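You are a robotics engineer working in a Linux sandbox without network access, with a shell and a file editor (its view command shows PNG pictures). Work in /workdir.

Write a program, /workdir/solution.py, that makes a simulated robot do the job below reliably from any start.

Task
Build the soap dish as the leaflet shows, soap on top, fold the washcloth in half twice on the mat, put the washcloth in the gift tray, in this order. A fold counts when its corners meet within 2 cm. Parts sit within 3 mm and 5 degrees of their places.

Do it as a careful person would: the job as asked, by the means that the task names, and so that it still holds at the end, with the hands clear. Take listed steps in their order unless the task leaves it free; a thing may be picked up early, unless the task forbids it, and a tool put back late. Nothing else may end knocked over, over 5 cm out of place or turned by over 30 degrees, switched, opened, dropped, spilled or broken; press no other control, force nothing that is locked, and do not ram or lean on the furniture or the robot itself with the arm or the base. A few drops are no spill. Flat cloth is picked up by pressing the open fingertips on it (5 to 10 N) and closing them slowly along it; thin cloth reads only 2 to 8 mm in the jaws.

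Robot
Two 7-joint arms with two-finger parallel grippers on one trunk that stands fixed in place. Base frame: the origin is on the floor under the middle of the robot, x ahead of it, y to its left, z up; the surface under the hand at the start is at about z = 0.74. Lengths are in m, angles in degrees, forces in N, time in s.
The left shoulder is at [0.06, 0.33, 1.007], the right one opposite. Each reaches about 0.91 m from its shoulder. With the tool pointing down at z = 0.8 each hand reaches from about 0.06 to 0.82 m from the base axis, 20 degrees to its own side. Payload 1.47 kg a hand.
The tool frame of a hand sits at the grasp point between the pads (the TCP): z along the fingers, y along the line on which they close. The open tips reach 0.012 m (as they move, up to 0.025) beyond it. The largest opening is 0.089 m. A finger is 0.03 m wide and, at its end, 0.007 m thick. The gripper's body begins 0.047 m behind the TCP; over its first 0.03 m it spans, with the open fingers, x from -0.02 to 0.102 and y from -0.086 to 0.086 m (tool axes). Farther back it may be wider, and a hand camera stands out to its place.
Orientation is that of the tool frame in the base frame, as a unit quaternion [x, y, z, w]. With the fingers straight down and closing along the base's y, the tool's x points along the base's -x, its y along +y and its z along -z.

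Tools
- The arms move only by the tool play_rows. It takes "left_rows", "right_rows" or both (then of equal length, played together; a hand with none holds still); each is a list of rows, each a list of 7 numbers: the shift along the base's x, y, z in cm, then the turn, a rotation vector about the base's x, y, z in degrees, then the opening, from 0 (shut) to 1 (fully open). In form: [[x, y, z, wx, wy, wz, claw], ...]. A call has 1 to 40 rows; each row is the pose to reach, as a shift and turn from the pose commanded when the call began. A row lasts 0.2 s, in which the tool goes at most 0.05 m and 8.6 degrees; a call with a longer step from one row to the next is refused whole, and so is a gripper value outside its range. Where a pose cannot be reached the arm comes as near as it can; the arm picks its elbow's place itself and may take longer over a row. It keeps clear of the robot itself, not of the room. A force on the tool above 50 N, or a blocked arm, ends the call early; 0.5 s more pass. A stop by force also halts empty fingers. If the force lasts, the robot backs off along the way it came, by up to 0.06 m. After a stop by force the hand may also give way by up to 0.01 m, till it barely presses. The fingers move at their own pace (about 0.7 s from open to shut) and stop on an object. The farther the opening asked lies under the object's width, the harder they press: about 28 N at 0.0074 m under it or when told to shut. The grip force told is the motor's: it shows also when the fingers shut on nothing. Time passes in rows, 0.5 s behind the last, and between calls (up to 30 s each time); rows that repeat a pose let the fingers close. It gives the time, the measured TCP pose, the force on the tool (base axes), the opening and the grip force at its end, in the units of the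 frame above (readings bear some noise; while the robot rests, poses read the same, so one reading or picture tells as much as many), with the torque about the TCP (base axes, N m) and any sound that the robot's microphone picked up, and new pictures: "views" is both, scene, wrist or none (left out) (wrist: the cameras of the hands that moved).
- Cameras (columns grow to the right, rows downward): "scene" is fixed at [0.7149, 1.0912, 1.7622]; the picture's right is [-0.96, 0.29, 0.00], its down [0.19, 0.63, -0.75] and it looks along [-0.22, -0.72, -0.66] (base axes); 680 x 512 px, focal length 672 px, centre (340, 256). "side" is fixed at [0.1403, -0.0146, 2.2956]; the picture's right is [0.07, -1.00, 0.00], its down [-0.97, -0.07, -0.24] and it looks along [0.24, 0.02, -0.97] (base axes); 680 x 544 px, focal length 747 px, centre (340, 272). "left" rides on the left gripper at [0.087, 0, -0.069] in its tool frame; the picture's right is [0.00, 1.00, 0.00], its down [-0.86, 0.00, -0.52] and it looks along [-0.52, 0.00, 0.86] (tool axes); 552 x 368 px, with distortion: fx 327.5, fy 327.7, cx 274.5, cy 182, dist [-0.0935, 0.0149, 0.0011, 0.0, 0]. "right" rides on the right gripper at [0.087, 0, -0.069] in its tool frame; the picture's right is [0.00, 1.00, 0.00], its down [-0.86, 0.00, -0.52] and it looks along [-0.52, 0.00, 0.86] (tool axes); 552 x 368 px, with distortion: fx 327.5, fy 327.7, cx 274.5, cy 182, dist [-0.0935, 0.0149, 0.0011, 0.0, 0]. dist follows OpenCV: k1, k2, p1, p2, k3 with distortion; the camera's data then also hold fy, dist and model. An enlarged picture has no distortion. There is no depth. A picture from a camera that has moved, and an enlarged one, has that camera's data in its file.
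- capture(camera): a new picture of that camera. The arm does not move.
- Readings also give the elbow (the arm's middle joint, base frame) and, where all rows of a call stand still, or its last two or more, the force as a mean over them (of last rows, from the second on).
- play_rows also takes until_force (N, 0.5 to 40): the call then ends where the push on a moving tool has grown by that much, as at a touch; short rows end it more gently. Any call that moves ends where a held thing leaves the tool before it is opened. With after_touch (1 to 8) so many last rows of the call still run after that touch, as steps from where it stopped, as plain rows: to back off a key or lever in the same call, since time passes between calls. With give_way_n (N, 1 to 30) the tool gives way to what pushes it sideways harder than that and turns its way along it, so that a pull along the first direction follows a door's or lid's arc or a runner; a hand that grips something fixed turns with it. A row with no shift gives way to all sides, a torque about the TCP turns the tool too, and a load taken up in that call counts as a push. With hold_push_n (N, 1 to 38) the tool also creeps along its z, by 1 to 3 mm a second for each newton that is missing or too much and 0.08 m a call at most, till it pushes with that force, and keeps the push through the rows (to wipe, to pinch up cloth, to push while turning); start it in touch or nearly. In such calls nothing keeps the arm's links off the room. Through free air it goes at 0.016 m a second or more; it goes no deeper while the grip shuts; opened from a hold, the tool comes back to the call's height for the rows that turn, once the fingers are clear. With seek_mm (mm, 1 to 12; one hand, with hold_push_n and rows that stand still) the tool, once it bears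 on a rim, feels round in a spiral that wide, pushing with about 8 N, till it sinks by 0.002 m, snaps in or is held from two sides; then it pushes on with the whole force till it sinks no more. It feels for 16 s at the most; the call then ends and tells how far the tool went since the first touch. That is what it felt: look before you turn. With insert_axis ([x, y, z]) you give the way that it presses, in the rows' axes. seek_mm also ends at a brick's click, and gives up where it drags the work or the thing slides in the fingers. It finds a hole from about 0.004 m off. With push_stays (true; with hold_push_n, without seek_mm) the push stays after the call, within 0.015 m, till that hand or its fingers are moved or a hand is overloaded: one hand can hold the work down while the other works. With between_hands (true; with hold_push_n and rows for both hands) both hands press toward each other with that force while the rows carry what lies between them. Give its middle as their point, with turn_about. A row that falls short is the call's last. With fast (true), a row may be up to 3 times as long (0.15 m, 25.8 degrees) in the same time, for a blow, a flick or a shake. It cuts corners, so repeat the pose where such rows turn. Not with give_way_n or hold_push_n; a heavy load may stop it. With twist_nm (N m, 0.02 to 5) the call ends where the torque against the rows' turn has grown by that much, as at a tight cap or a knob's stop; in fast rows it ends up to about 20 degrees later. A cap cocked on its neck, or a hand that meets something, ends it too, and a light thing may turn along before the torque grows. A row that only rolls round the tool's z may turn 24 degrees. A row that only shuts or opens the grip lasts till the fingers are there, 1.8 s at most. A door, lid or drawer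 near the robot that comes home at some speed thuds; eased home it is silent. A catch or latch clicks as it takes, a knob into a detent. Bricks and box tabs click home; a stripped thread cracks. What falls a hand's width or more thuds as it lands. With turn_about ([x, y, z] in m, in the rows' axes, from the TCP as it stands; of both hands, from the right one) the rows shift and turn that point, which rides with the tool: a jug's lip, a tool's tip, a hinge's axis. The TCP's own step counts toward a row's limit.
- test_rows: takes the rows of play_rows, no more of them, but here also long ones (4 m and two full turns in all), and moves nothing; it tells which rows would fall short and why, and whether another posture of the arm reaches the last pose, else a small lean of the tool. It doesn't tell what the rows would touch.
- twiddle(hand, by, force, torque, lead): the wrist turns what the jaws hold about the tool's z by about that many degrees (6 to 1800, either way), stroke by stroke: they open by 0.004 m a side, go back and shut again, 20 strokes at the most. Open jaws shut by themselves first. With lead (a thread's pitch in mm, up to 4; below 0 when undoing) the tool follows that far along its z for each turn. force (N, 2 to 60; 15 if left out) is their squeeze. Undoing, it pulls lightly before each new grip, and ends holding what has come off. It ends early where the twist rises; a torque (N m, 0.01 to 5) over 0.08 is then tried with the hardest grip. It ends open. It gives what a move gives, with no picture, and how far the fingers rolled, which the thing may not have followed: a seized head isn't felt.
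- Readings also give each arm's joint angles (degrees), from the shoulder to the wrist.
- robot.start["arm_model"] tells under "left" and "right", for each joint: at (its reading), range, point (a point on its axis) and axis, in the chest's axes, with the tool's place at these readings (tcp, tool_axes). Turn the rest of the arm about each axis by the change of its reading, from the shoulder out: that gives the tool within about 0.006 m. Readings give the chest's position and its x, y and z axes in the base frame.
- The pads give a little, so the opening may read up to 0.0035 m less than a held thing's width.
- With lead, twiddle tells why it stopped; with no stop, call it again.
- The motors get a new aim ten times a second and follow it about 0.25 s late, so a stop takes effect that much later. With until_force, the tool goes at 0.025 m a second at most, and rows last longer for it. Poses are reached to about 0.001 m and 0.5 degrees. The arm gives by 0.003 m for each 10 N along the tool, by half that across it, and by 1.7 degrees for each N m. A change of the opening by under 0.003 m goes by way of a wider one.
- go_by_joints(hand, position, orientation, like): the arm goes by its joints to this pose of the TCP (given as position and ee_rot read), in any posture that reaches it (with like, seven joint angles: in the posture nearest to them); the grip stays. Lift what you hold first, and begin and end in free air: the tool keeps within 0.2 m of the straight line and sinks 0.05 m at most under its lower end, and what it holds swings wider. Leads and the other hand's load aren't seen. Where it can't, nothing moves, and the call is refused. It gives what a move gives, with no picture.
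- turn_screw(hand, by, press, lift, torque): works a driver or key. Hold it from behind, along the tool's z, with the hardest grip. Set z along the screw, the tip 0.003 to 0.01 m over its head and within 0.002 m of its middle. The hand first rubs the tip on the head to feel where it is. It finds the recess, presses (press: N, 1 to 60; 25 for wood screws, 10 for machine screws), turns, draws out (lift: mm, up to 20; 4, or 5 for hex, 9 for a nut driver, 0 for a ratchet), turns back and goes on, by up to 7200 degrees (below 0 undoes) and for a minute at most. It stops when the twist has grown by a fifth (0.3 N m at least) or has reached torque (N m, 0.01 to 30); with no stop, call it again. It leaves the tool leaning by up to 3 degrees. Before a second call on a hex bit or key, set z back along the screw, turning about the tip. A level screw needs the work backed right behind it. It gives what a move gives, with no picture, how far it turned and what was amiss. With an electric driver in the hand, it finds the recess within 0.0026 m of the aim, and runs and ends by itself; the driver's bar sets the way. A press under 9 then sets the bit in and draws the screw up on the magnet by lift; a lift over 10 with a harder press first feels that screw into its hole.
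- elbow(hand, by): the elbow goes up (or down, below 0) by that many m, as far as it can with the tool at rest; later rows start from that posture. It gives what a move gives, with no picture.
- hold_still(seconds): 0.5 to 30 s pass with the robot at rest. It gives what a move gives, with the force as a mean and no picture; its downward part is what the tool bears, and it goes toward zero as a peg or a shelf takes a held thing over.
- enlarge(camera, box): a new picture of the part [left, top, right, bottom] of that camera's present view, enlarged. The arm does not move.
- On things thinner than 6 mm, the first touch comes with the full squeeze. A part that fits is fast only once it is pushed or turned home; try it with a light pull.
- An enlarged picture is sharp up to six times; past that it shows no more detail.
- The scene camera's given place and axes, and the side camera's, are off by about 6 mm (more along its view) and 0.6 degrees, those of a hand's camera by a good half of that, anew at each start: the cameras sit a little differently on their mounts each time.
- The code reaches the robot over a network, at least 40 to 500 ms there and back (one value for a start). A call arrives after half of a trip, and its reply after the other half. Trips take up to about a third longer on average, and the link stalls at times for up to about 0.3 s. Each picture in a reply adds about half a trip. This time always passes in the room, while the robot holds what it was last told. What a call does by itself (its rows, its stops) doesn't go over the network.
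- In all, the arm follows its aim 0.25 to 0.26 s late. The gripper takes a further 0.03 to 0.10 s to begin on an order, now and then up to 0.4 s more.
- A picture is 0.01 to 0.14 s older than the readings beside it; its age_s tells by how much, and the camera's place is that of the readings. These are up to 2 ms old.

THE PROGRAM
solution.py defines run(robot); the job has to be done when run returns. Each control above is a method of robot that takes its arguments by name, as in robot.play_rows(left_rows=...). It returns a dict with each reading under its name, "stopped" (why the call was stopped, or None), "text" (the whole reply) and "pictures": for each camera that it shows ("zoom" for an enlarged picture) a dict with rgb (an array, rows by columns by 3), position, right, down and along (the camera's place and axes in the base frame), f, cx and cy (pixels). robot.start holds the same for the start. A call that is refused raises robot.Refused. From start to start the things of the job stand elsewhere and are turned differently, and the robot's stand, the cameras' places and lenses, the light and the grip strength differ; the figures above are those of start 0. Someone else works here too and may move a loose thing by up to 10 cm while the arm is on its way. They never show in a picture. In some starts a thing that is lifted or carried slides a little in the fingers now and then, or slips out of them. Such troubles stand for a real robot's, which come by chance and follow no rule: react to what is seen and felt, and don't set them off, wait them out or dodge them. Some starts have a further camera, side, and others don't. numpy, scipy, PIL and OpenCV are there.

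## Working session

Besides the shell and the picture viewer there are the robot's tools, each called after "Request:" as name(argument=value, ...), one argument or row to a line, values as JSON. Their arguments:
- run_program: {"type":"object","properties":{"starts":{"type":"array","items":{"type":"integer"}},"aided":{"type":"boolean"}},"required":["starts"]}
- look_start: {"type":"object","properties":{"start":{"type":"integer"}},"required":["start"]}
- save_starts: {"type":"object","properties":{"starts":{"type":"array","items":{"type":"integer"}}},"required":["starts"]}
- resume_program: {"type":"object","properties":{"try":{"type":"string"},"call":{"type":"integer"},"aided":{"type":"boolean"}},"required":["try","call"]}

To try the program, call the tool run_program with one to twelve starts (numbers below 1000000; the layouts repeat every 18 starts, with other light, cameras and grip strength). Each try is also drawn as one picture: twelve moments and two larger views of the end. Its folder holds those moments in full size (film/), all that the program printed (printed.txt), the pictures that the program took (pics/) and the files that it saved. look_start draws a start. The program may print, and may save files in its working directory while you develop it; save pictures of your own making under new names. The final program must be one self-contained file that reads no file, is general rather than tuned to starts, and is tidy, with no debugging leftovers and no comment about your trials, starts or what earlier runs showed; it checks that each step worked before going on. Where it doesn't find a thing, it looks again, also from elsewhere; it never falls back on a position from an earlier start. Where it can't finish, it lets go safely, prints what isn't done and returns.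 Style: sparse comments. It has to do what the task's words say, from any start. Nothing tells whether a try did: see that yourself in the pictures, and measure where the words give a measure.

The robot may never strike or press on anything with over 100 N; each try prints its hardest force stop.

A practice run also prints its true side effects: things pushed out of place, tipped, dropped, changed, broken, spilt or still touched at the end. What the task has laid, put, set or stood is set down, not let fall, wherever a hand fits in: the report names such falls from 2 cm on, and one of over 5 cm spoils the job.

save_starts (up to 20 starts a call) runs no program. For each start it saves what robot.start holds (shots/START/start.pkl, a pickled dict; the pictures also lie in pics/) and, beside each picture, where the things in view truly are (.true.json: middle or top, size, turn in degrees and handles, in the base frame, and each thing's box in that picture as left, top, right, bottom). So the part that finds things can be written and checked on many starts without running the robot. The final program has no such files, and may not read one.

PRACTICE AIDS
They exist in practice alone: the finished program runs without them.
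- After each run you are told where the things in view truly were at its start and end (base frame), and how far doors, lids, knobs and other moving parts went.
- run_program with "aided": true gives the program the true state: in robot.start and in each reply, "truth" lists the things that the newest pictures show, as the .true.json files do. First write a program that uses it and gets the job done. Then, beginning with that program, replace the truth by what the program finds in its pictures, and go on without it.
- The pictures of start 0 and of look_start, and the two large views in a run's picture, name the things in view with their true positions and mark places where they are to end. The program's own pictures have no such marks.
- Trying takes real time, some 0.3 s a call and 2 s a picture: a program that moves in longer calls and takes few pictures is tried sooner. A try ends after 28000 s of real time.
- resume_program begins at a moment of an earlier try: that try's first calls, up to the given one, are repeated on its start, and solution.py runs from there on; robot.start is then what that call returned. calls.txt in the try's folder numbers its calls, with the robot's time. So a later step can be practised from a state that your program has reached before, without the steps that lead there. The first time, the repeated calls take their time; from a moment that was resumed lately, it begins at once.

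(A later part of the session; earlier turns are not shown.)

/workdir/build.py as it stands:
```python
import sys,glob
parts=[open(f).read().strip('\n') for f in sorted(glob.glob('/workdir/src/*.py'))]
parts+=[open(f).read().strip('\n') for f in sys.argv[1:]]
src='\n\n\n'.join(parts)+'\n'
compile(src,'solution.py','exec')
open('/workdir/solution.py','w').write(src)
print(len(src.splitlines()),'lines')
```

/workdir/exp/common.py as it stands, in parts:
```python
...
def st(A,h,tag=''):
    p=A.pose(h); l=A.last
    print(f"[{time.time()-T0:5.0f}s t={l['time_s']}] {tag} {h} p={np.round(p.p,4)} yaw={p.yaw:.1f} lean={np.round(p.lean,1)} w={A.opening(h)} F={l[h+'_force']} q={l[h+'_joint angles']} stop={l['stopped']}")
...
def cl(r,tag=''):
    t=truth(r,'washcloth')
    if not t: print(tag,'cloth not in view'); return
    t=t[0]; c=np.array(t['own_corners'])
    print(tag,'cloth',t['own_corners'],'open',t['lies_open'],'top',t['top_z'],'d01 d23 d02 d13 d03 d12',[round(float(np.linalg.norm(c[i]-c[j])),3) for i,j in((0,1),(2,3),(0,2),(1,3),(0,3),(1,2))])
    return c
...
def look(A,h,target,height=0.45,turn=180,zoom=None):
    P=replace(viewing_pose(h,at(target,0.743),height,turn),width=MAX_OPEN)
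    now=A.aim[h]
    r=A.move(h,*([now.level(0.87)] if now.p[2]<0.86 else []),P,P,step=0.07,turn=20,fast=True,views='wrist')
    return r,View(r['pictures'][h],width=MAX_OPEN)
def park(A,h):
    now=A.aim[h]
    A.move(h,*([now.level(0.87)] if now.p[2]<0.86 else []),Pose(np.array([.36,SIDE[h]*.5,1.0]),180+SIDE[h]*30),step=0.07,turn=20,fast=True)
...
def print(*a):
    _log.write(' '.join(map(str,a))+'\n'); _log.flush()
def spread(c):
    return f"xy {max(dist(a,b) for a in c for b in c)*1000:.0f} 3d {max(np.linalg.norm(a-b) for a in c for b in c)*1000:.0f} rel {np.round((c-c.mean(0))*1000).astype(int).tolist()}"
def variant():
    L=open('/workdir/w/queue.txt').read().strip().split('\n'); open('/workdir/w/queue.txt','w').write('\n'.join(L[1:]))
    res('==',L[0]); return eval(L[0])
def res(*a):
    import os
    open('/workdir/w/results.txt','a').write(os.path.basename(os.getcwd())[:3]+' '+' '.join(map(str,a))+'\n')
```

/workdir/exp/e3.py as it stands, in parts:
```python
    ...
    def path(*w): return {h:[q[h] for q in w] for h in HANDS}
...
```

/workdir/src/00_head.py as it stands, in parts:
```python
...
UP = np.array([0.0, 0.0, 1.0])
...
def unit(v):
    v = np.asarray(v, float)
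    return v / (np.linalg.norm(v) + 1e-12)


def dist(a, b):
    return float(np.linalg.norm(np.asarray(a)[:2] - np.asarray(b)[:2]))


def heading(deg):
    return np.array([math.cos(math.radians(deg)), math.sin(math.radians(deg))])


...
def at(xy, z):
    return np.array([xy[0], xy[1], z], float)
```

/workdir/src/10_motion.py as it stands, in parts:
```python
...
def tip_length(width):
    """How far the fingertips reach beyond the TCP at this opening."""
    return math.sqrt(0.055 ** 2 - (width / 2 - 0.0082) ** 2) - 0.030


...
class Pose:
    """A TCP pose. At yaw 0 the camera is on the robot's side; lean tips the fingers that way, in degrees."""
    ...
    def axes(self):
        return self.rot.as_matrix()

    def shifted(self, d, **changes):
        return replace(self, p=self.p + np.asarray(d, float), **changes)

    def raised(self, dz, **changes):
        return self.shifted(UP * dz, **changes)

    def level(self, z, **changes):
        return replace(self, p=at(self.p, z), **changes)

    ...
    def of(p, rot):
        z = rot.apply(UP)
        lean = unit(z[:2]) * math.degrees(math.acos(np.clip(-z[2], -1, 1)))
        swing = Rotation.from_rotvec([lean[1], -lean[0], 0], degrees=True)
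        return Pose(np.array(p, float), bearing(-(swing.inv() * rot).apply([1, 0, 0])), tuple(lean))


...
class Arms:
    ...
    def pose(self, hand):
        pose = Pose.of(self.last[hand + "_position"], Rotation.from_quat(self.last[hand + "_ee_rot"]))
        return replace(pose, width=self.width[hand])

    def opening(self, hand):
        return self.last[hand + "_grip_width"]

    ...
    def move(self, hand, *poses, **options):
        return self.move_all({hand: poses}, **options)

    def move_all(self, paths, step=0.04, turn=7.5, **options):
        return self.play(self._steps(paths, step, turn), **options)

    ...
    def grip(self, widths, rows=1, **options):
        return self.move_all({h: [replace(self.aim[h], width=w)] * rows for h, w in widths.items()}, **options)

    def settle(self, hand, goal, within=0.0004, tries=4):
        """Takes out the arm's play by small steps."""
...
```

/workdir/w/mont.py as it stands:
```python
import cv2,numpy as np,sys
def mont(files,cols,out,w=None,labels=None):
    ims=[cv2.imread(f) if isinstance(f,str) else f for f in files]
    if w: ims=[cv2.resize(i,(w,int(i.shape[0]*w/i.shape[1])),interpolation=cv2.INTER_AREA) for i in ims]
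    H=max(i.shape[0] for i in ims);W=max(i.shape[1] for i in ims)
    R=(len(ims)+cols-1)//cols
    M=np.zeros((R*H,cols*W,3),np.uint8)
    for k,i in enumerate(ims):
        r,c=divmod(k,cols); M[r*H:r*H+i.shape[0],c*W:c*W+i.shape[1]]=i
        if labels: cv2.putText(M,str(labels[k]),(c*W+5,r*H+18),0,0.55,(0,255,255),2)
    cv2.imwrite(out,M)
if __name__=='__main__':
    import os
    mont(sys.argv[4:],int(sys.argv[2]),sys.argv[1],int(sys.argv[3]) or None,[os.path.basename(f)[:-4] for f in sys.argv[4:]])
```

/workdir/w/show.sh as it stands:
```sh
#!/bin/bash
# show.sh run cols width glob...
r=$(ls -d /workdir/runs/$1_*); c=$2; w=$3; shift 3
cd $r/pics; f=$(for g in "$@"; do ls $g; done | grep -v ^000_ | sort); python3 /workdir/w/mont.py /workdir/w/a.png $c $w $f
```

```bash
cd /workdir && cat w/results.txt; cat exp/e1.py exp/e3.py; cat runs/007_start0/log.txt 2>/dev/null | tail -40; cat runs/007_start0/printed.txt | tail -30
```

```text
014 skew 0 close-across cam out lean 0 True None first short spacing 0.07 left hand would fall short: row 20, 21, 22, 23 (row 20: the arm would meet the other arm; short by 0.008 m and 0.0 degrees; no clear posture reaches t
014 skew 0 close-across cam out lean 12 True None first short spacing None every row is in reach
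014 skew 0 close-across cam out lean 24 True None first short spacing None every row is in reach
014 skew 0 close-along cam far lean 0 True None first short spacing 0.08 left hand would fall short: row 19, 20, 21, 22, 23 (row 19: the arm would meet the other arm; short by 0.007 m and 0.0 degrees; no clear posture reach
014 skew 0 close-along cam far lean 12 True None first short spacing None every row is in reach
014 skew 0 close-along cam far lean 24 True None first short spacing None every row is in reach
014 skew 0 diag lean 0 True None first short spacing 0.07 left hand would fall short: row 20, 21, 22, 23 (row 20: the arm would meet the other arm; short by 0.01 m and 0.0 degrees; no clear posture reaches th
014 skew 0 diag lean 12 True None first short spacing None every row is in reach
014 skew 0 diag lean 24 True None first short spacing None every row is in reach
014 skew 30 close-across cam out lean 12 True None first short spacing None every row is in reach
014 skew 30 close-across cam out lean 24 True None first short spacing None every row is in reach
014 skew 30 close-along cam far lean 12 True None first short spacing None every row is in reach
014 skew 30 close-along cam far lean 24 True None first short spacing None every row is in reach
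014 skew 30 diag lean 12 True None first short spacing None every row is in reach
014 skew 30 diag lean 24 True None first short spacing None every row is in reach
014 inline 180 90 0 25 False None first short spacing 0.26 left hand would fall short: row 1 (row 1: the arm is stretched; short by 0.014 m and 3.0 degrees; another posture of the arm reaches the last pose)
014 inline 270 90 0 30 False None first short spacing 0.26 left hand would fall short: row 1 (row 1: the arm is stretched; short by 0.009 m and 36.0 degrees; another posture of the arm reaches the last pose)
014 inline 180 90 0 35 False None first short spacing 0.26 left hand would fall short: row 1, 2 (row 1: the arm is stretched; short by 0.011 m and 16.0 degrees; another posture of the arm reaches the last pose
014 inline 270 90 10 30 False None first short spacing 0.26 left hand would fall short: row 1, 2, 3, 4, 5, 6, 7 (row 1: the arm is stretched; short by 0.016 m and 67.0 degrees; another posture of the arm reache
def run(robot):
    A=Arms(robot); s=robot.start
    slats=truth(s,'slat'); dish=truth(s,'soap dish')[0]; soap=truth(s,'orange soap')[0]; mat=truth(s,'mat')[0]
    dc=np.array(dish['centre']); dy=dish['yaw']
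    A.move('left',Pose(np.array([.35,.45,1.0]),120)); st(A,'left')
    # dish views
    for yaw in (dy+90,dy+180,dy+270):
        if not 25<wrist_turn('right',Pose(dc,yaw))<335: continue
        P=Pose(at(dc[:2]-heading(yaw)*0.02,0.86),yaw)
        A.move('right',P.level(0.95),P,views='wrist'); st(A,'right','view')
        robot.enlarge(camera='right',box=[138,50,414,234])
    def pick(h,c,yaw,z,w):
        P=Pose(at(c,z),best_yaw(h,c,yaw),width=w)
        A.move(h,A.pose(h).level(0.86),P.level(0.86),P.raised(0.02)); st(A,h,'above')
        A.move(h,P,step=0.01); st(A,h,'down')
        A.grip(h,0); st(A,h,'shut')
        A.move(h,A.pose(h).level(0.86))
    def put(h,c,yaw,z,w,views='none'):
        P=Pose(at(c,z),best_yaw(h,c,yaw))
        A.move(h,P.level(0.86),P.raised(0.012)); st(A,h,'over')
        A.move(h,P.raised(0.009),views=views); st(A,h,'over')
        r=A.move(h,P.raised(-0.004),step=0.002,until_force=3); st(A,h,'in')
        A.grip(h,w); A.move(h,A.pose(h).level(0.86))
    slats.sort(key=lambda t:t['centre'][1])
    for k,t in enumerate(slats):
        c=np.array(t['centre']); yaw=t['yaw']+90; z=t['foot_top_z'][0]+0.033
        if dist(c,SHOULDER['right'])>0.69:
            pick('left',c,yaw,z,0.04)
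            c=np.array([0.47,0.0,0]); yaw=90; z=0.742+0.033
            put('left',c,yaw,z,0.04)
            A.move('left',Pose(np.array([.35,.45,.9]),120))
        pick('right',c,yaw,z,0.04)
        put('right',dc[:2]+heading(dy)*(-0.065+0.026*k),dy+90,0.754+0.033,0.018,views='wrist' if k in(0,3) else 'none')
    pick('right',np.array(soap['centre']),soap['yaw'],0.744+0.01+0.022,0.075)
    put('right',dc[:2],dy,0.772+0.01+0.022,0.07,views='wrist')
    r=A.move('right',A.pose('right').level(0.9),views='both')
def run(robot):
    A=Arms(robot); s=robot.start
    A.cams={k:dict(v,shape=v['rgb'].shape[:2]) for k,v in s['pictures'].items()}
    park(A,'right')
    r,v=look(A,'left',truth(s,'washcloth')[0]['centre']); c=cl(r); st(A,'left')
    d=inward(v,c[2]); print(d)
    p=c[2][:2]+d*0.015
    pinch(A,{'left':(p,best_yaw('left',p,bearing(d)))})
    y=A.aim['left'].yaw
    r=A.move('left',A.aim['left'].raised(0.05),Pose(np.array([.47,.25,.84]),y),Pose(np.array([.47,-0.03,.80]),y+40),Pose(np.array([.47,-0.05,.775]),y+40),step=0.025)
    A.grip({'left':0.04}); st(A,'left')
    r,v=look(A,'left',[.55,.1]); c=cl(r)
    sp={}
    for h,k in(('right',2),('left',3)):
        d=inward(v,c[k]); print(d); p=c[k][:2]+d*0.015; sp[h]=(p,best_yaw(h,p,bearing(d)))
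    park(A,'left')
    pinch(A,sp)
    def both(x,z,half,yc=-0.04): return {h:within_reach(h,Pose(np.array([x,yc+SIDE[h]*half,z]),180-SIDE[h]*45)) for h in HANDS}
    def path(*w): return {h:[q[h] for q in w] for h in HANDS}
    up={h:A.aim[h].raised(0.1) for h in HANDS}
    r=A.move_all(path(up,both(.55,1.09,.11)),step=0.03,views='scene'); cl(r); st(A,'left'); st(A,'right')
    for half in (.12,.125,.13,.135):
        r=A.move_all(path(both(.55,1.09,half)));r=A.call('hold_still',seconds=0.5); print(half,A.force('left'),A.force('right'),A.opening('left'),A.opening('right'))
        if A.force('right')[1]-A.force('left')[1]>3: break
    r=A.move_all(path(both(.68,1.07,half-.003)),step=0.025,views='both'); cl(r)
    r=A.move_all(path(both(.66,1.0,half-.003),both(.5,0.83,half-.003),both(.42,0.775,half-.003)),step=0.025,views='both'); cl(r)
    A.grip({h:0.04 for h in HANDS})
    A.move_all({h:[A.aim[h].raised(0.1)] for h in HANDS})
    park(A,'right')
    r,v=look(A,'left',[.55,-.04]); c=cl(r)
 cloth [[0.688, 0.077, 0.745], [0.662, -0.185, 0.745], [0.409, -0.177, 0.763], [0.409, 0.104, 0.746]] open 0.89 top 0.77 d01 d23 d02 d13 d03 d12 [0.263, 0.282, 0.378, 0.384, 0.28, 0.254]
[   16s t=225.0] touch left p=[0.5515 0.0766 0.7705] yaw=-89.8 lean=[-0.1  0.1] w=0.0391 F=[-2.5, 0.5, 2.7] q=[30.1, 31.5, -3.0, 108.4, 2.3, 40.3, 115.9] stop=stopped in row 3 (left hand): the force on the tool changed by as much as was asked; the commanded pose now lies on the row's line, as far along as the tool got
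[   20s t=226.2] touch right p=[ 0.5386 -0.1623  0.7705] yaw=90.2 lean=[0.2 0. ] w=0.04 F=[-1.4, -0.9, 2.5] q=[46.9, 27.8, -28.2, 119.4, 21.3, 37.5, 94.2] stop=stopped in row 3 (right hand): the force on the tool changed by as much as was asked; the commanded pose now lies on the row's line, as far along as the tool got
[   34s t=229.1] pinched left p=[0.5543 0.076  0.7706] yaw=-89.5 lean=[ 0.5 -0.3] w=0.0046 F=[2.1, -0.6, 6.2] q=[30.0, 31.5, -3.0, 108.6, 2.7, 39.3, 115.9] stop=None
[   34s t=229.1] pinched right p=[ 0.5425 -0.1629  0.7713] yaw=90.2 lean=[0.6 0.1] w=0.004 F=[3.7, -0.8, 7.7] q=[46.8, 28.0, -28.2, 119.1, 21.4, 37.2, 94.2] stop=None
hang cloth [[0.386, 0.108, 0.757], [0.393, -0.177, 0.751], [0.387, -0.182, 0.751], [0.379, 0.112, 0.753]] open 0.15 top 0.901 d01 d23 d02 d13 d03 d12 [0.285, 0.294, 0.29, 0.289, 0.009, 0.008]
laid cloth [[0.466, 0.113, 0.751], [0.464, -0.179, 0.749], [0.461, -0.182, 0.755], [0.464, 0.113, 0.757]] open 0.48 top 0.76 d01 d23 d02 d13 d03 d12 [0.292, 0.295, 0.295, 0.292, 0.006, 0.007]
rel cloth [[0.466, 0.113, 0.751], [0.464, -0.179, 0.75], [0.459, -0.182, 0.756], [0.463, 0.114, 0.757]] open 0.49 top 0.758 d01 d23 d02 d13 d03 d12 [0.292, 0.296, 0.295, 0.293, 0.007, 0.008]
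 cloth [[0.466, 0.113, 0.751], [0.464, -0.179, 0.75], [0.459, -0.182, 0.756], [0.463, 0.114, 0.757]] open 0.49 top 0.758 d01 d23 d02 d13 d03 d12 [0.292, 0.296, 0.295, 0.293, 0.007, 0.008]
[  113s t=250.8] touch left p=[ 0.5257 -0.0347  0.7726] yaw=179.4 lean=[0.6 0.1] w=0.0476 F=[-1.6, 0.2, 2.3] q=[30.4, 37.6, 9.0, 98.2, -8.5, 44.5, 43.1] stop=stopped in row 3 (left hand): the force on the tool changed by as much as was asked; the commanded pose now lies on the row's line, as far along as the tool got
[  128s t=253.8] pinched left p=[ 0.5267 -0.0358  0.7744] yaw=179.5 lean=[0.9 0.2] w=0.0109 F=[0.3, -2.2, 6.6] q=[30.6, 37.4, 8.9, 98.1, -8.7, 44.5, 43.3] stop=None
hang cloth [[0.469, 0.117, 0.748], [0.47, 0.059, 0.745], [0.451, 0.045, 0.767], [0.465, 0.117, 0.763]] open 0.1 top 0.91 d01 d23 d02 d13 d03 d12 [0.058, 0.073, 0.077, 0.061, 0.016, 0.032]
laid cloth [[0.468, 0.032, 0.762], [0.455, 0.029, 0.745], [0.437, -0.005, 0.745], [0.465, 0.018, 0.763]] open 0.27 top 0.781 d01 d23 d02 d13 d03 d12 [0.022, 0.04, 0.051, 0.023, 0.014, 0.038]
rel cloth [[0.468, 0.031, 0.762], [0.455, 0.028, 0.745], [0.437, -0.006, 0.745], [0.464, 0.017, 0.762]] open 0.29 top 0.777 d01 d23 d02 d13 d03 d12 [0.022, 0.039, 0.051, 0.022, 0.015, 0.038]
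 cloth [[0.468, 0.031, 0.762], [0.455, 0.028, 0.745], [0.437, -0.006, 0.745], [0.464, 0.017, 0.762]] open 0.29 top 0.777 d01 d23 d02 d13 d03 d12 [0.022, 0.039, 0.051, 0.022, 0.015, 0.038]
```

View /workdir/start0/pics/000_side.png

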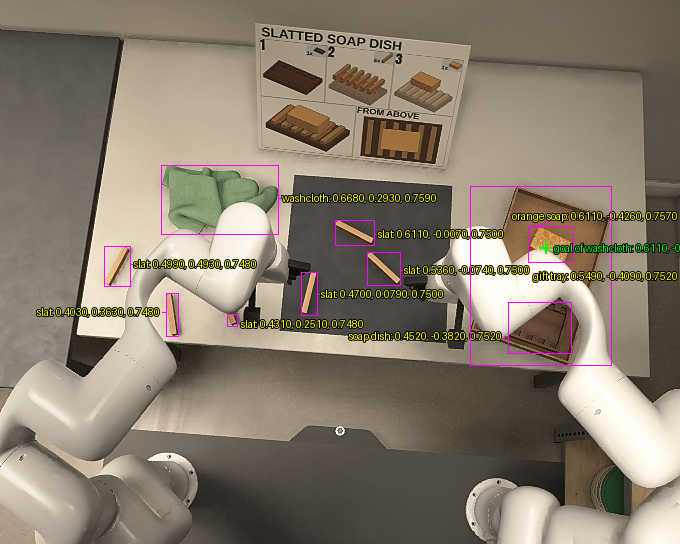

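```bash
cd /workdir && cat exp/e6.py; cat runs/008_start0/log.txt | cut -c1-260; ls runs/008_start0/pics/*.png runs/006_start0/pics/*.png | xargs -n1 basename | tr '\n' ' '; w/show.sh 008 3 520 '*left.png'
```

```text
def run(robot):
    A=Arms(robot); s=robot.start
    c=cl(s)
    p=np.array([0.515,-0.178+0.008]); W=0.04
    P=Pose(at(p,0.79),180,(0,10),W)
    A.move('left',P.level(0.85),P.level(0.85),step=0.07,turn=20,fast=True); A.move('left',P,step=0.025)
    A.move('left',P.raised(-0.03),step=0.004,until_force=5,views='wrist'); st(A,'left')
    a=A.aim['left']
    r=A.move('left',*[a.shifted([0,0.012*(i+1)/4,0],width=W*(1-(i+1)/4)) for i in range(4)],hold_push_n=7,views='wrist'); st(A,'left','pinched'); cl(r)
    a=A.aim['left']; tgt=np.array([a.p[0],0.113-0.012])
    path=[]
    for t in np.linspace(0,1,11)[1:]:
        u=(1-math.cos(math.pi*t))/2
        path.append(Pose(at(a.p[:2]*(1-u)+tgt*u,0.768+0.10*math.sin(math.pi*t)+0.022*t),180,(0,10-35*t)))
    r=A.move('left',*path[:5],views='wrist'); cl(r,'mid')
    r=A.move('left',*path[5:],views='wrist'); print('end',spread(cl(r)))
    r=A.grip({'left':0.03},views='wrist'); print('open',spread(cl(r)))
    r=A.move('left',A.aim['left'].shifted([0,0.03,0.0]),A.aim['left'].shifted([0,0.03,0.05]),step=0.015,views='wrist');print('wiped',spread(cl(r)))
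    r,v=look(A,'left',[.53,.04],0.25)
 cloth [[0.466, 0.113, 0.751], [0.464, -0.179, 0.75], [0.459, -0.182, 0.756], [0.463, 0.114, 0.757]] open 0.49 top 0.758 d01 d23 d02 d13 d03 d12 [0.292, 0.296, 0.295, 0.293, 0.007, 0.008]
[   88s t=252.7]  left p=[ 0.5145 -0.1713  0.7701] yaw=179.9 lean=[0.  9.8] w=0.0399 F=[0.2, -0.9, 1.0] q=[46.8, 64.8, 6.9, 48.2, -12.9, 75.1, 54.3] stop=stopped in row 8 (left hand): the force on the tool changed by as much as was asked; the commanded pose no
[   94s t=254.2] pinched left p=[ 0.5151 -0.163   0.7728] yaw=-179.7 lean=[0.2 9.3] w=0.0127 F=[1.3, -4.1, 5.6] q=[45.9, 61.3, 7.0, 54.1, -13.0, 72.2, 54.7] stop=None
 cloth [[0.466, 0.113, 0.75], [0.47, -0.175, 0.754], [0.466, -0.181, 0.761], [0.46, 0.112, 0.756]] open 0.48 top 0.762 d01 d23 d02 d13 d03 d12 [0.288, 0.293, 0.294, 0.287, 0.009, 0.01]
mid cloth [[0.466, 0.113, 0.751], [0.464, -0.035, 0.853], [0.465, -0.043, 0.871], [0.46, 0.112, 0.756]] open 0.32 top 0.871 d01 d23 d02 d13 d03 d12 [0.18, 0.193, 0.197, 0.176, 0.008, 0.02]
 cloth [[0.466, 0.114, 0.748], [0.455, 0.055, 0.762], [0.461, 0.088, 0.786], [0.46, 0.112, 0.754]] open 0.28 top 0.789 d01 d23 d02 d13 d03 d12 [0.062, 0.04, 0.046, 0.058, 0.009, 0.041]
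end xy 60 3d 62 rel [[6, 22, -15], [-6, -37, -1], [1, -4, 23], [-1, 20, -9]]
 cloth [[0.466, 0.114, 0.749], [0.455, 0.054, 0.762], [0.463, 0.126, 0.78], [0.46, 0.112, 0.755]] open 0.28 top 0.795 d01 d23 d02 d13 d03 d12 [0.062, 0.029, 0.033, 0.059, 0.009, 0.075]
open xy 72 3d 75 rel [[5, 12, -13], [-6, -48, 0], [2, 24, 18], [-1, 10, -7]]
 cloth [[0.466, 0.114, 0.747], [0.455, 0.055, 0.762], [0.467, 0.135, 0.76], [0.46, 0.113, 0.753]] open 0.29 top 0.784 d01 d23 d02 d13 d03 d12 [0.062, 0.024, 0.025, 0.059, 0.009, 0.081]
wiped xy 81 3d 81 rel [[4, 10, -9], [-7, -49, 6], [5, 31, 4], [-2, 9, -3]]
147_left.png 148_left.png 155_right.png 156_right.png 159_right.png 166_left.png 166_right.png 166_scene.png 167_left.png 167_right.png 167_scene.png 169_left.png 169_right.png 171_left.png 166_left.png 167_left.png 168_left.png 170_left.png 171_left.png 172_left.png 173_left.png 
```

View /workdir/w/a.png

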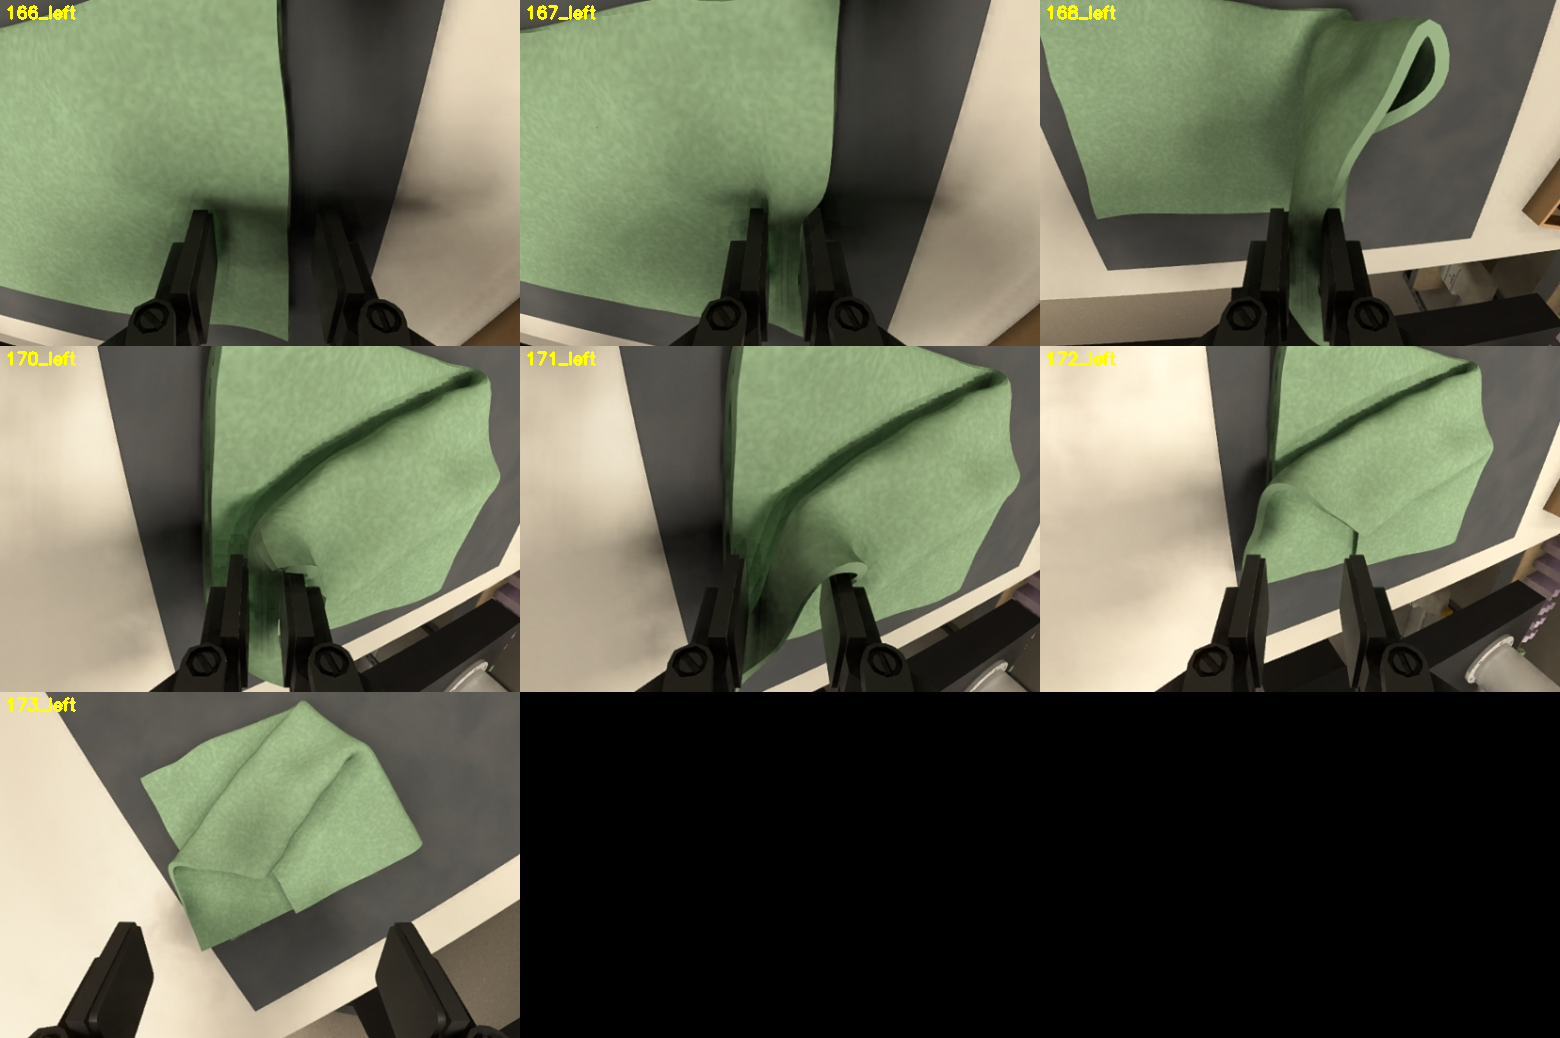

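```bash
cd /workdir
cat >> exp/common.py <<'E'
def from_tips(I,O,yaw):
    """pose with pad edges at I and O; yaw gives the camera side"""
    w=np.linalg.norm(O-I); y=unit(O-I); x=at(-heading(yaw),0); x=unit(x-y*(x@y)); z=np.cross(x,y)
    if z[2]>0: y=-y; z=-z
    return replace(Pose.of((I+O)/2-z*tip_length(w),Rotation.from_matrix(np.array([x,y,z]).T)),width=w)
def intool(A,h,c):
    P=A.pose(h); return np.round((c-P.p)@P.axes*1000).astype(int).tolist()
def jaws(A,h): return A.robot.enlarge(camera=h,box=[186,190,366,340])
E
cat > exp/e9.py <<'E'
def trial(A,h,k,out,along,d,roll,inset,yaw,gap=0.006,force=5):
    """k corner xy; out: unit direction from cloth to outer finger; along: unit direction into the cloth along the edge"""
    base=k+along*inset
    I=at(base-out*d,0.749); O=at(base+out*gap,0.7445)
    P=from_tips(I,O,yaw)
    A.move(h,A.aim[h].level(max(0.83,A.aim[h].p[2])),P.level(0.83),P.level(0.83),step=0.07,turn=20,fast=True); A.move(h,P.raised(0.012),P.raised(0.012),step=0.025)
    A.settle(h,P.raised(0.012),0.0007,2)
    A.move(h,A.aim[h].raised(-0.02),step=0.004,until_force=force); st(A,h,'touch')
    off=A.aim[h].p-P.p
    a0=math.degrees(math.atan2(O[2]-I[2],d+gap)); path=[]
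    for r,a in [(d-0.002,a0)]+[(d-0.002+(0.008-d+0.002)*t,a0+(roll-a0)*min(1,1.3*t)) for t in np.linspace(0,1,6)[1:]]+[(0.0005,roll)]:
        q=from_tips(I,I+at(out*r*math.cos(math.radians(a)),r*math.sin(math.radians(a))),yaw)
        path.append(q.shifted(off+UP*0.007*math.sin(math.radians(max(a,0)))))
    r=A.move(h,*path,turn=8); st(A,h,'shut'); A.grip({h:0})
    a=A.aim[h]
    r=A.move(h,Pose(a.p+at(-out*0.01,0.035),yaw),step=0.015,views='wrist'); jaws(A,h)
    c=cl(r); near=c[np.argsort([dist(x,k) for x in c])[:2]]
    res(f'd={d} roll={roll} inset={inset}: w={A.opening(h)} corners in tool',intool(A,h,near))
    A.move(h,a.raised(0.003),step=0.015); A.grip({h:0.02}); r=A.move(h,A.aim[h].raised(0.06),views='wrist'); return cl(r)
def run(robot):
    A=Arms(robot); s=robot.start
    c=cl(s); h='left'; X=np.array([1.,0]); Y=np.array([0,1.])
    park(A,'right')
    c=trial(A,h,c[[1,2],:2].mean(0),-Y,X,0.02,40,0.010,0)
    c=trial(A,h,c[[0,3],:2].mean(0),Y,X,0.014,0,0.010,0)
    c=trial(A,h,c[[1,2],:2].mean(0),-Y,X,0.014,40,0.010,0)
    c=trial(A,h,c[[0,3],:2].mean(0),Y,X,0.028,40,0.010,0)
E
: > w/results.txt; python3 build.py exp/common.py exp/e9.py
```

```text
430 lines
```

Request:
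resume_program(
  try="runs/007_start0",
  call=131,
  aided=true,
)

```text
start 0: the program ran to its end; ended at 319 s after 47 calls; force stops 0; side effects: none; picture: runs/015_start0/film.png
truly, at the start (base frame, m): slat middle [0.403, 0.363, 0.748], turned 105.0 degrees; slat middle [0.499, 0.493, 0.748], turned -110.0 degrees; slat middle [0.47, 0.079, 0.75], turned -99.0 degrees; slat middle [0.611, -0.007, 0.75], turned 156.0 degrees; slat middle [0.536, -0.074, 0.75], turned 140.0 degrees; slat middle [0.431, 0.251, 0.748], turned -61.0 degrees; orange soap middle [0.611, -0.426, 0.757], turned 67.0 degrees; washcloth middle [0.668, 0.293, 0.759], its own corners [[0.671, 0.287, 0.743], [0.7, 0.17, 0.743], [0.569, 0.339, 0.743], [0.737, 0.418, 0.744]], 34% lying open; mat top [0.562, -0.04, 0.742], turned 90.0 degrees; gift tray inside top [0.611, -0.426, 0.744], turned -105.0 degrees; soap dish middle [0.452, -0.382, 0.752], turned 75.0 degrees; gift tray middle [0.549, -0.409, 0.752], turned 75.0 degrees
truly, at the end (base frame, m): slat middle [0.463, -0.344, 0.761], turned -105.0 degrees; slat middle [0.469, -0.319, 0.761], turned 75.0 degrees; slat middle [0.449, -0.394, 0.761], turned -106.0 degrees; slat middle [0.442, -0.42, 0.761], turned 75.0 degrees; slat middle [0.437, -0.445, 0.765], turned 74.0 degrees; slat middle [0.456, -0.369, 0.761], turned -105.0 degrees; orange soap middle [0.452, -0.382, 0.783], turned 75.0 degrees; washcloth middle [0.523, -0.033, 0.748], its own corners [[0.462, 0.115, 0.745], [0.465, -0.177, 0.749], [0.458, -0.178, 0.76], [0.456, 0.112, 0.758]], 49% lying open; mat top [0.562, -0.04, 0.742], turned 90.0 degrees; gift tray inside top [0.611, -0.426, 0.744], turned -105.0 degrees; soap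 dish middle [0.452, -0.382, 0.752], turned 75.0 degrees; gift tray middle [0.549, -0.409, 0.752], turned 75.0 degrees; leaflet middle [0.878, 0.007, 0.873], turned -92.0 degrees
```

```bash
cd /workdir; cat w/results.txt; cut -c1-200 runs/015_start0/log.txt; w/show.sh 015 4 390 '*zoom.png'
```

```text
015 d=0.02 roll=40 inset=0.01: w=0.0024 corners in tool [[8, -45, 55], [13, 0, 18]]
015 d=0.014 roll=0 inset=0.01: w=0.0034 corners in tool [[9, 1, 24], [13, 1, 17]]
015 d=0.014 roll=40 inset=0.01: w=0.0027 corners in tool [[6, -39, 56], [13, 0, 17]]
015 d=0.028 roll=40 inset=0.01: w=0.003 corners in tool [[7, 61, 63], [13, 0, 5]]
 cloth [[0.466, 0.113, 0.751], [0.464, -0.179, 0.75], [0.459, -0.182, 0.756], [0.463, 0.114, 0.757]] open 0.49 top 0.758 d01 d23 d02 d13 d03 d12 [0.292, 0.296, 0.295, 0.293, 0.007, 0.008]
[   32s t=256.1] touch left p=[ 0.4723 -0.1776  0.7712] yaw=0.2 lean=[-0.   9.6] w=0.0259 F=[-0.9, 0.3, 2.2] q=[34.7, 62.2, 34.3, 60.3, -36.8, 75.1, -111.5] stop=stopped in row 6 (left hand): the forc
[   79s t=264.5] shut left p=[ 0.4723 -0.145   0.772 ] yaw=-0.1 lean=[ -0.  -40.2] w=0.0026 F=[0.5, -2.9, 2.3] q=[-7.7, 58.9, 52.0, 111.7, -37.7, 8.1, -123.8] stop=None
 cloth [[0.466, 0.113, 0.751], [0.464, -0.179, 0.75], [0.459, -0.134, 0.787], [0.461, 0.113, 0.757]] open 0.48 top 0.787 d01 d23 d02 d13 d03 d12 [0.292, 0.249, 0.25, 0.292, 0.008, 0.058]
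 cloth [[0.466, 0.113, 0.751], [0.465, -0.179, 0.75], [0.458, -0.177, 0.76], [0.461, 0.113, 0.757]] open 0.49 top 0.76 d01 d23 d02 d13 d03 d12 [0.292, 0.29, 0.29, 0.292, 0.008, 0.012]
[  149s t=277.5] touch left p=[0.4744 0.1139 0.7707] yaw=0.3 lean=[  0.  -12.7] w=0.0198 F=[-0.3, 1.9, 3.5] q=[-39.1, 36.6, 60.1, 131.8, -39.5, 30.4, -130.5] stop=stopped in row 6 (left hand): the for
[  170s t=280.8] shut left p=[0.4774 0.0976 0.7765] yaw=0.1 lean=[0.9 0.2] w=0.004 F=[3.5, -1.2, 7.6] q=[-24.4, 33.0, 54.6, 124.8, -42.4, 42.1, -120.9] stop=None
 cloth [[0.465, 0.091, 0.782], [0.465, -0.179, 0.75], [0.458, -0.177, 0.76], [0.461, 0.091, 0.789]] open 0.47 top 0.789 d01 d23 d02 d13 d03 d12 [0.272, 0.27, 0.269, 0.273, 0.008, 0.012]
 cloth [[0.463, 0.111, 0.755], [0.465, -0.179, 0.75], [0.458, -0.177, 0.76], [0.459, 0.108, 0.76]] open 0.49 top 0.76 d01 d23 d02 d13 d03 d12 [0.29, 0.285, 0.288, 0.287, 0.007, 0.012]
[  226s t=292.5] touch left p=[ 0.4718 -0.1797  0.7709] yaw=-0.0 lean=[ 0.  12.9] w=0.02 F=[-0.7, 0.2, 2.3] q=[35.8, 67.5, 39.8, 52.2, -43.6, 83.0, -110.7] stop=stopped in row 6 (left hand): the force
[  245s t=295.7] shut left p=[ 0.4719 -0.1483  0.7729] yaw=0.2 lean=[  0.1 -40.2] w=0.0027 F=[0.6, -0.4, 2.0] q=[-9.6, 62.1, 54.4, 110.0, -48.6, 10.6, -115.5] stop=None
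 cloth [[0.463, 0.111, 0.755], [0.466, -0.177, 0.75], [0.459, -0.138, 0.789], [0.459, 0.108, 0.76]] open 0.48 top 0.789 d01 d23 d02 d13 d03 d12 [0.288, 0.248, 0.251, 0.285, 0.007, 0.056]
 cloth [[0.463, 0.111, 0.755], [0.465, -0.177, 0.749], [0.458, -0.178, 0.76], [0.459, 0.108, 0.76]] open 0.49 top 0.76 d01 d23 d02 d13 d03 d12 [0.288, 0.286, 0.289, 0.285, 0.007, 0.013]
[  310s t=308.1] touch left p=[0.4701 0.1001 0.7705] yaw=-0.1 lean=[ 0.1 -7.7] w=0.0339 F=[-0.9, 1.8, 1.9] q=[-36.8, 40.0, 62.9, 128.6, -48.6, 38.2, -120.5] stop=stopped in row 6 (left hand): the forc
[  330s t=310.8] shut left p=[0.4696 0.0655 0.7726] yaw=0.2 lean=[-0.1 40.2] w=0.003 F=[0.0, 1.3, 2.1] q=[13.3, 50.5, 42.4, 92.0, -52.9, 92.1, -105.7] stop=None
 cloth [[0.462, 0.115, 0.745], [0.465, -0.177, 0.749], [0.458, -0.178, 0.76], [0.456, 0.054, 0.803]] open 0.49 top 0.803 d01 d23 d02 d13 d03 d12 [0.292, 0.236, 0.293, 0.237, 0.084, 0.013]
 cloth [[0.462, 0.115, 0.745], [0.465, -0.177, 0.749], [0.458, -0.178, 0.76], [0.456, 0.112, 0.758]] open 0.49 top 0.76 d01 d23 d02 d13 d03 d12 [0.292, 0.29, 0.293, 0.289, 0.015, 0.013]
```

View /workdir/w/a.png

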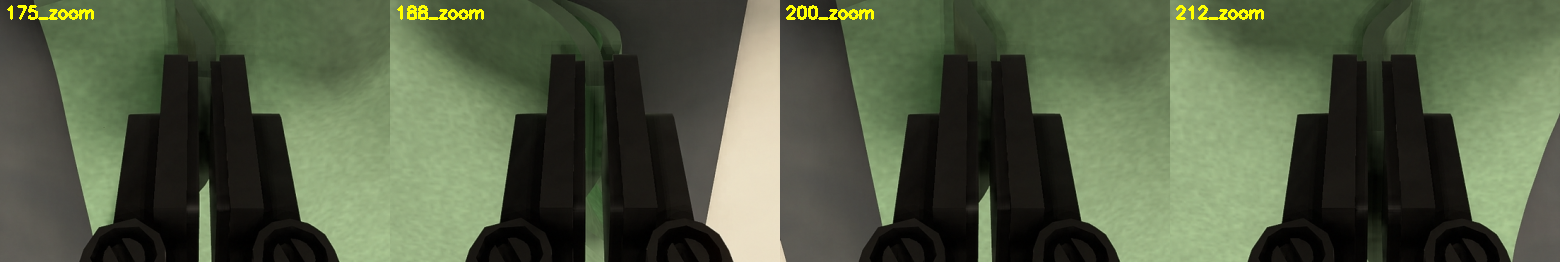

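```bash
cd /workdir
cat > exp/e9.py <<'E'
def edge_path(base,out,d,yaw,roll,r1,gap=0.007,zi=0.7475):
    I=at(base-out*d,zi); zo=0.7425
    def P(r,a=None):
        a=math.degrees(math.atan2(zo-zi,max(r,0.022))) if a is None else a
        return from_tips(I,I+at(out*r*math.cos(math.radians(a)),r*math.sin(math.radians(a))),yaw)
    a1=math.degrees(math.atan2(zo-zi,0.022))
    push=[P(r) for r in np.linspace(d+gap,r1,4)]
    rest=[P(r1+(0.0005-r1)*t,a1+(roll-a1)*t) for t in (.33,.66,1)] if roll is not None else [P(r1/2),P(0.0005)]
    return push,rest
def trial(A,h,k,out,along,d,roll,r1,inset,yaw,force=6):
    push,rest=edge_path(k+along*inset,out,d,yaw,roll,r1); P=push[0]
    A.move(h,A.aim[h].level(max(0.81,A.aim[h].p[2])),P.level(0.81),P.level(0.81),step=0.07,turn=20,fast=True); A.move(h,P.raised(0.012),P.raised(0.012),step=0.025)
    A.move(h,A.aim[h].raised(-0.02),step=0.004,until_force=5); st(A,h,'touch')
    off=A.aim[h].p-P.p; print('off',off)
    r=A.move(h,*[q.shifted(off) for q in push[1:]+rest],turn=8,hold_push_n=force); st(A,h,'shut')
    a=A.aim[h]
    r=A.move(h,Pose(a.p+at(-out*0.01,0.035),yaw,width=0),step=0.015,views='wrist')
    c=cl(r); near=c[np.argsort([dist(x,k) for x in c])[:2]]
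    res(f'd={d} roll={roll} r1={r1} inset={inset}: w={A.opening(h)} corners in tool',intool(A,h,near))
    r=A.move(h,a.raised(0.005),a.raised(0.005,width=0.025),a.raised(0.05,width=0.025),step=0.015,views='wrist'); return cl(r)
def run(robot):
    A=Arms(robot); s=robot.start
    c=cl(s); h='left'; X=np.array([1.,0]); Y=np.array([0,1.])
    park(A,'right')
    for n,(d,roll,r1) in enumerate([(.018,None,.01),(.02,20,.011),(.022,None,.01),(.025,20,.012),(.026,None,.01),(.02,20,.014)]):
        c=trial(A,h,c[[[1,2],[0,3]][n%2],:2].mean(0),Y*(2*(n%2)-1),X,d,roll,r1,0.010,0)
E
: > w/results.txt; python3 build.py exp/common.py exp/e9.py
```

```text
429 lines
```

Request:
resume_program(
  try="runs/007_start0",
  call=131,
  aided=true,
)

```text
start 0: the program ran to its end; ended at 313 s after 37 calls; force stops 0; side effects: none; picture: runs/016_start0/film.png
truly, at the start (base frame, m): slat middle [0.403, 0.363, 0.748], turned 105.0 degrees; slat middle [0.499, 0.493, 0.748], turned -110.0 degrees; slat middle [0.47, 0.079, 0.75], turned -99.0 degrees; slat middle [0.611, -0.007, 0.75], turned 156.0 degrees; slat middle [0.536, -0.074, 0.75], turned 140.0 degrees; slat middle [0.431, 0.251, 0.748], turned -61.0 degrees; orange soap middle [0.611, -0.426, 0.757], turned 67.0 degrees; washcloth middle [0.668, 0.293, 0.759], its own corners [[0.671, 0.287, 0.743], [0.7, 0.17, 0.743], [0.569, 0.339, 0.743], [0.737, 0.418, 0.744]], 34% lying open; mat top [0.562, -0.04, 0.742], turned 90.0 degrees; gift tray inside top [0.611, -0.426, 0.744], turned -105.0 degrees; soap dish middle [0.452, -0.382, 0.752], turned 75.0 degrees; gift tray middle [0.549, -0.409, 0.752], turned 75.0 degrees
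truly, at the end (base frame, m): slat middle [0.463, -0.344, 0.761], turned -105.0 degrees; slat middle [0.469, -0.319, 0.761], turned 75.0 degrees; slat middle [0.449, -0.394, 0.761], turned -106.0 degrees; slat middle [0.442, -0.42, 0.761], turned 75.0 degrees; slat middle [0.437, -0.445, 0.765], turned 74.0 degrees; slat middle [0.456, -0.369, 0.761], turned -105.0 degrees; orange soap middle [0.452, -0.382, 0.783], turned 75.0 degrees; washcloth middle [0.521, -0.034, 0.748], its own corners [[0.46, 0.108, 0.755], [0.459, -0.177, 0.746], [0.451, -0.173, 0.761], [0.455, 0.104, 0.759]], 49% lying open; mat top [0.562, -0.04, 0.742], turned 90.0 degrees; gift tray inside top [0.611, -0.426, 0.744], turned -105.0 degrees; soap dish middle [0.452, -0.382, 0.752], turned 75.0 degrees; gift tray middle [0.549, -0.409, 0.752], turned 75.0 degrees; leaflet middle [0.878, 0.007, 0.873], turned -92.0 degrees
```

```bash
cd /workdir; cat w/results.txt; grep -v cloth runs/016_start0/log.txt | cut -c1-130
```

```text
016 d=0.018 roll=None r1=0.01 inset=0.01: w=0.0024 corners in tool [[3, -20, 53], [11, 0, 14]]
016 d=0.02 roll=20 r1=0.011 inset=0.01: w=0.0045 corners in tool [[7, 1, 21], [10, 0, 12]]
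016 d=0.022 roll=None r1=0.01 inset=0.01: w=0.0043 corners in tool [[1, -1, 15], [12, 0, 12]]
016 d=0.025 roll=20 r1=0.012 inset=0.01: w=0.0045 corners in tool [[8, 1, 11], [12, -1, 6]]
016 d=0.026 roll=None r1=0.01 inset=0.01: w=0.0089 corners in tool [[5, -3, 25], [11, -1, -1]]
016 d=0.02 roll=20 r1=0.014 inset=0.01: w=0.005 corners in tool [[7, 1, 14], [12, 0, 12]]
[   22s t=254.3] touch left p=[ 0.4706 -0.1812  0.7707] yaw=0.3 lean=[ 0.1 11.5] w=0.0253 F=[0.0, 0.4, 1.0] q=[37.1, 64.3, 33.5, 5
off [-0.0009     -0.00157285  0.00130201]
[   31s t=255.9] shut left p=[ 0.4702 -0.171   0.7719] yaw=-0.2 lean=[ 0.1 12.5] w=0.0024 F=[1.2, -2.7, 3.8] q=[36.0, 62.7, 33.5, 
[   66s t=264.7] touch left p=[0.4735 0.1132 0.7706] yaw=0.0 lean=[ -0.1 -10.3] w=0.0266 F=[-1.2, 0.8, 1.6] q=[-25.1, 26.6, 47.8, 
off [-0.0005      0.00192007  0.00122783]
[   78s t=267.1] shut left p=[0.4759 0.0861 0.7735] yaw=-0.1 lean=[ 0.1 19.6] w=0.0045 F=[1.6, -0.2, 7.2] q=[6.4, 32.1, 33.3, 112.
[  110s t=275.8] touch left p=[ 0.4681 -0.1723  0.7705] yaw=0.1 lean=[-0.  10.3] w=0.0292 F=[0.4, 1.3, 3.0] q=[34.6, 60.7, 33.1, 6
off [-0.0029      0.00067534  0.00118389]
[  119s t=277.4] shut left p=[ 0.4691 -0.1601  0.7725] yaw=-0.1 lean=[-0.1 12.7] w=0.0043 F=[0.4, -2.0, 3.2] q=[34.8, 60.1, 32.5, 
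[  152s t=285.8] touch left p=[0.471  0.1018 0.7705] yaw=0.0 lean=[-0.1 -8.9] w=0.0327 F=[-1.0, 1.6, 1.4] q=[-20.3, 26.0, 45.2, 13
off [-5.55111512e-17  1.21820360e-03  1.31896536e-03]
[  161s t=288.1] shut left p=[0.4719 0.0704 0.7759] yaw=-0.0 lean=[ 0.5 19.6] w=0.0049 F=[-0.2, -2.6, 6.1] q=[9.3, 32.4, 32.2, 110
[  185s t=296.5] touch left p=[ 0.4683 -0.1672  0.7706] yaw=0.1 lean=[-0.4  9.2] w=0.0332 F=[-0.2, 0.0, 1.3] q=[33.3, 58.8, 32.6, 
off [-0.0007      0.00226458  0.00147667]
[  191s t=298.1] shut left p=[ 0.468  -0.1536  0.7712] yaw=-0.3 lean=[ 0.  12.6] w=0.0085 F=[0.2, -2.7, 4.4] q=[34.1, 58.3, 31.5, 
[  219s t=306.7] touch left p=[0.4678 0.112  0.7706] yaw=0.3 lean=[  0.  -10.4] w=0.0263 F=[-0.5, 1.1, 3.4] q=[-22.1, 24.4, 45.3, 
off [-0.0002      0.00222007  0.00122783]
[  229s t=309.1] shut left p=[0.469  0.0864 0.7735] yaw=0.0 lean=[-0.1 20.1] w=0.0043 F=[-2.3, 6.3, 11.4] q=[9.2, 30.8, 30.5, 113.
```

```bash
cd /workdir
python3 - <<'E'
s=open('/workdir/exp/e9.py').read()
open('/workdir/exp/common.py','a').write(s[:s.index('def trial')])
E
cat > exp/e10.py <<'E'
def run(robot):
    V=variant()
    A=Arms(robot); s=robot.start
    c=cl(s); X=np.array([1.,0]); Y=np.array([0,1.])
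    k=c[[1,2],:2].mean(0); goal=c[[0,3],:2].mean(0); out=-Y
    d=V.get('d',0.022); span=V.get('span',0.11)
    G={'left':edge_path(k+X*0.010,out,d,0,20,0.012),'right':edge_path(k+X*(0.010+span)+Y*0.002,out,d,180,20,0.012)}
    park(A,'right')
    for h in ('left','right'):
        P=G[h][0][0]
        A.move(h,A.aim[h].level(max(0.83,A.aim[h].p[2])),P.level(0.83),P.level(0.83),step=0.07,turn=20,fast=True); A.move(h,P.raised(0.012),P.raised(0.012),step=0.025)
        A.move(h,A.aim[h].raised(-0.02),step=0.004,until_force=5); st(A,h,'touch')
    off={h:A.aim[h].p-G[h][0][0].p for h in G}
    r=A.move_all({h:[q.shifted(off[h]) for q in G[h][0][1:]+G[h][1]] for h in G},turn=8,hold_push_n=6,views='wrist')
    for h in G: st(A,h,'shut')
    c=cl(r); res('w',[A.opening(h) for h in G],intool(A,'left',c[[1,2]]))
    L=dist(k,goal); dirn=unit(goal-k); uend=L-V.get('short',0.012); zend=V.get('zend',0.012); lend=V.get('lean',35)
    def way(h,u,hh,lean,w=0):
        tip=at(k+X*(0.010+span*(h=='right'))+dirn*u,0.754+hh); P=Pose(tip,A.aim[h].yaw,tuple(dirn*lean),w)
        return P.shifted(-0.025*P.axes[:,2])
    us=np.linspace(0.03,uend,10)
    prof=[(u,min(V.get('arc',0.7)*math.sqrt(u*(L-u)),V.get('slope',0.6)*(uend-u)+zend),np.interp(u,[0.03,0.08,0.2],[0,10,-lend])) for u in us]
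    r=A.move_all({h:[way(h,*p) for p in prof[:5]] for h in G},step=0.025,views='both'); cl(r,'mid'); [st(A,h) for h in G]
    r=A.move_all({h:[way(h,*p) for p in prof[5:]] for h in G},step=0.02,views='wrist'); res('end',spread(cl(r))); [st(A,h) for h in G]
    r=A.move_all({h:[way(h,uend,zend+0.002,-lend,0.012),way(h,uend+0.01,zend+0.003,-lend,0.016),way(h,uend+0.035,zend+0.01,-lend,0.016),way(h,uend+0.04,0.07,-lend/2,0.016)] for h in G},step=0.012,views='wrist'); res('rel',spread(cl(r)))
    park(A,'right')
    r,v=look(A,'left',[.53,.04],0.22); res('look',spread(cl(r)))
E
: > w/results.txt; echo "dict()" > w/queue.txt; python3 build.py exp/common.py exp/e10.py
```

```text
439 lines
```

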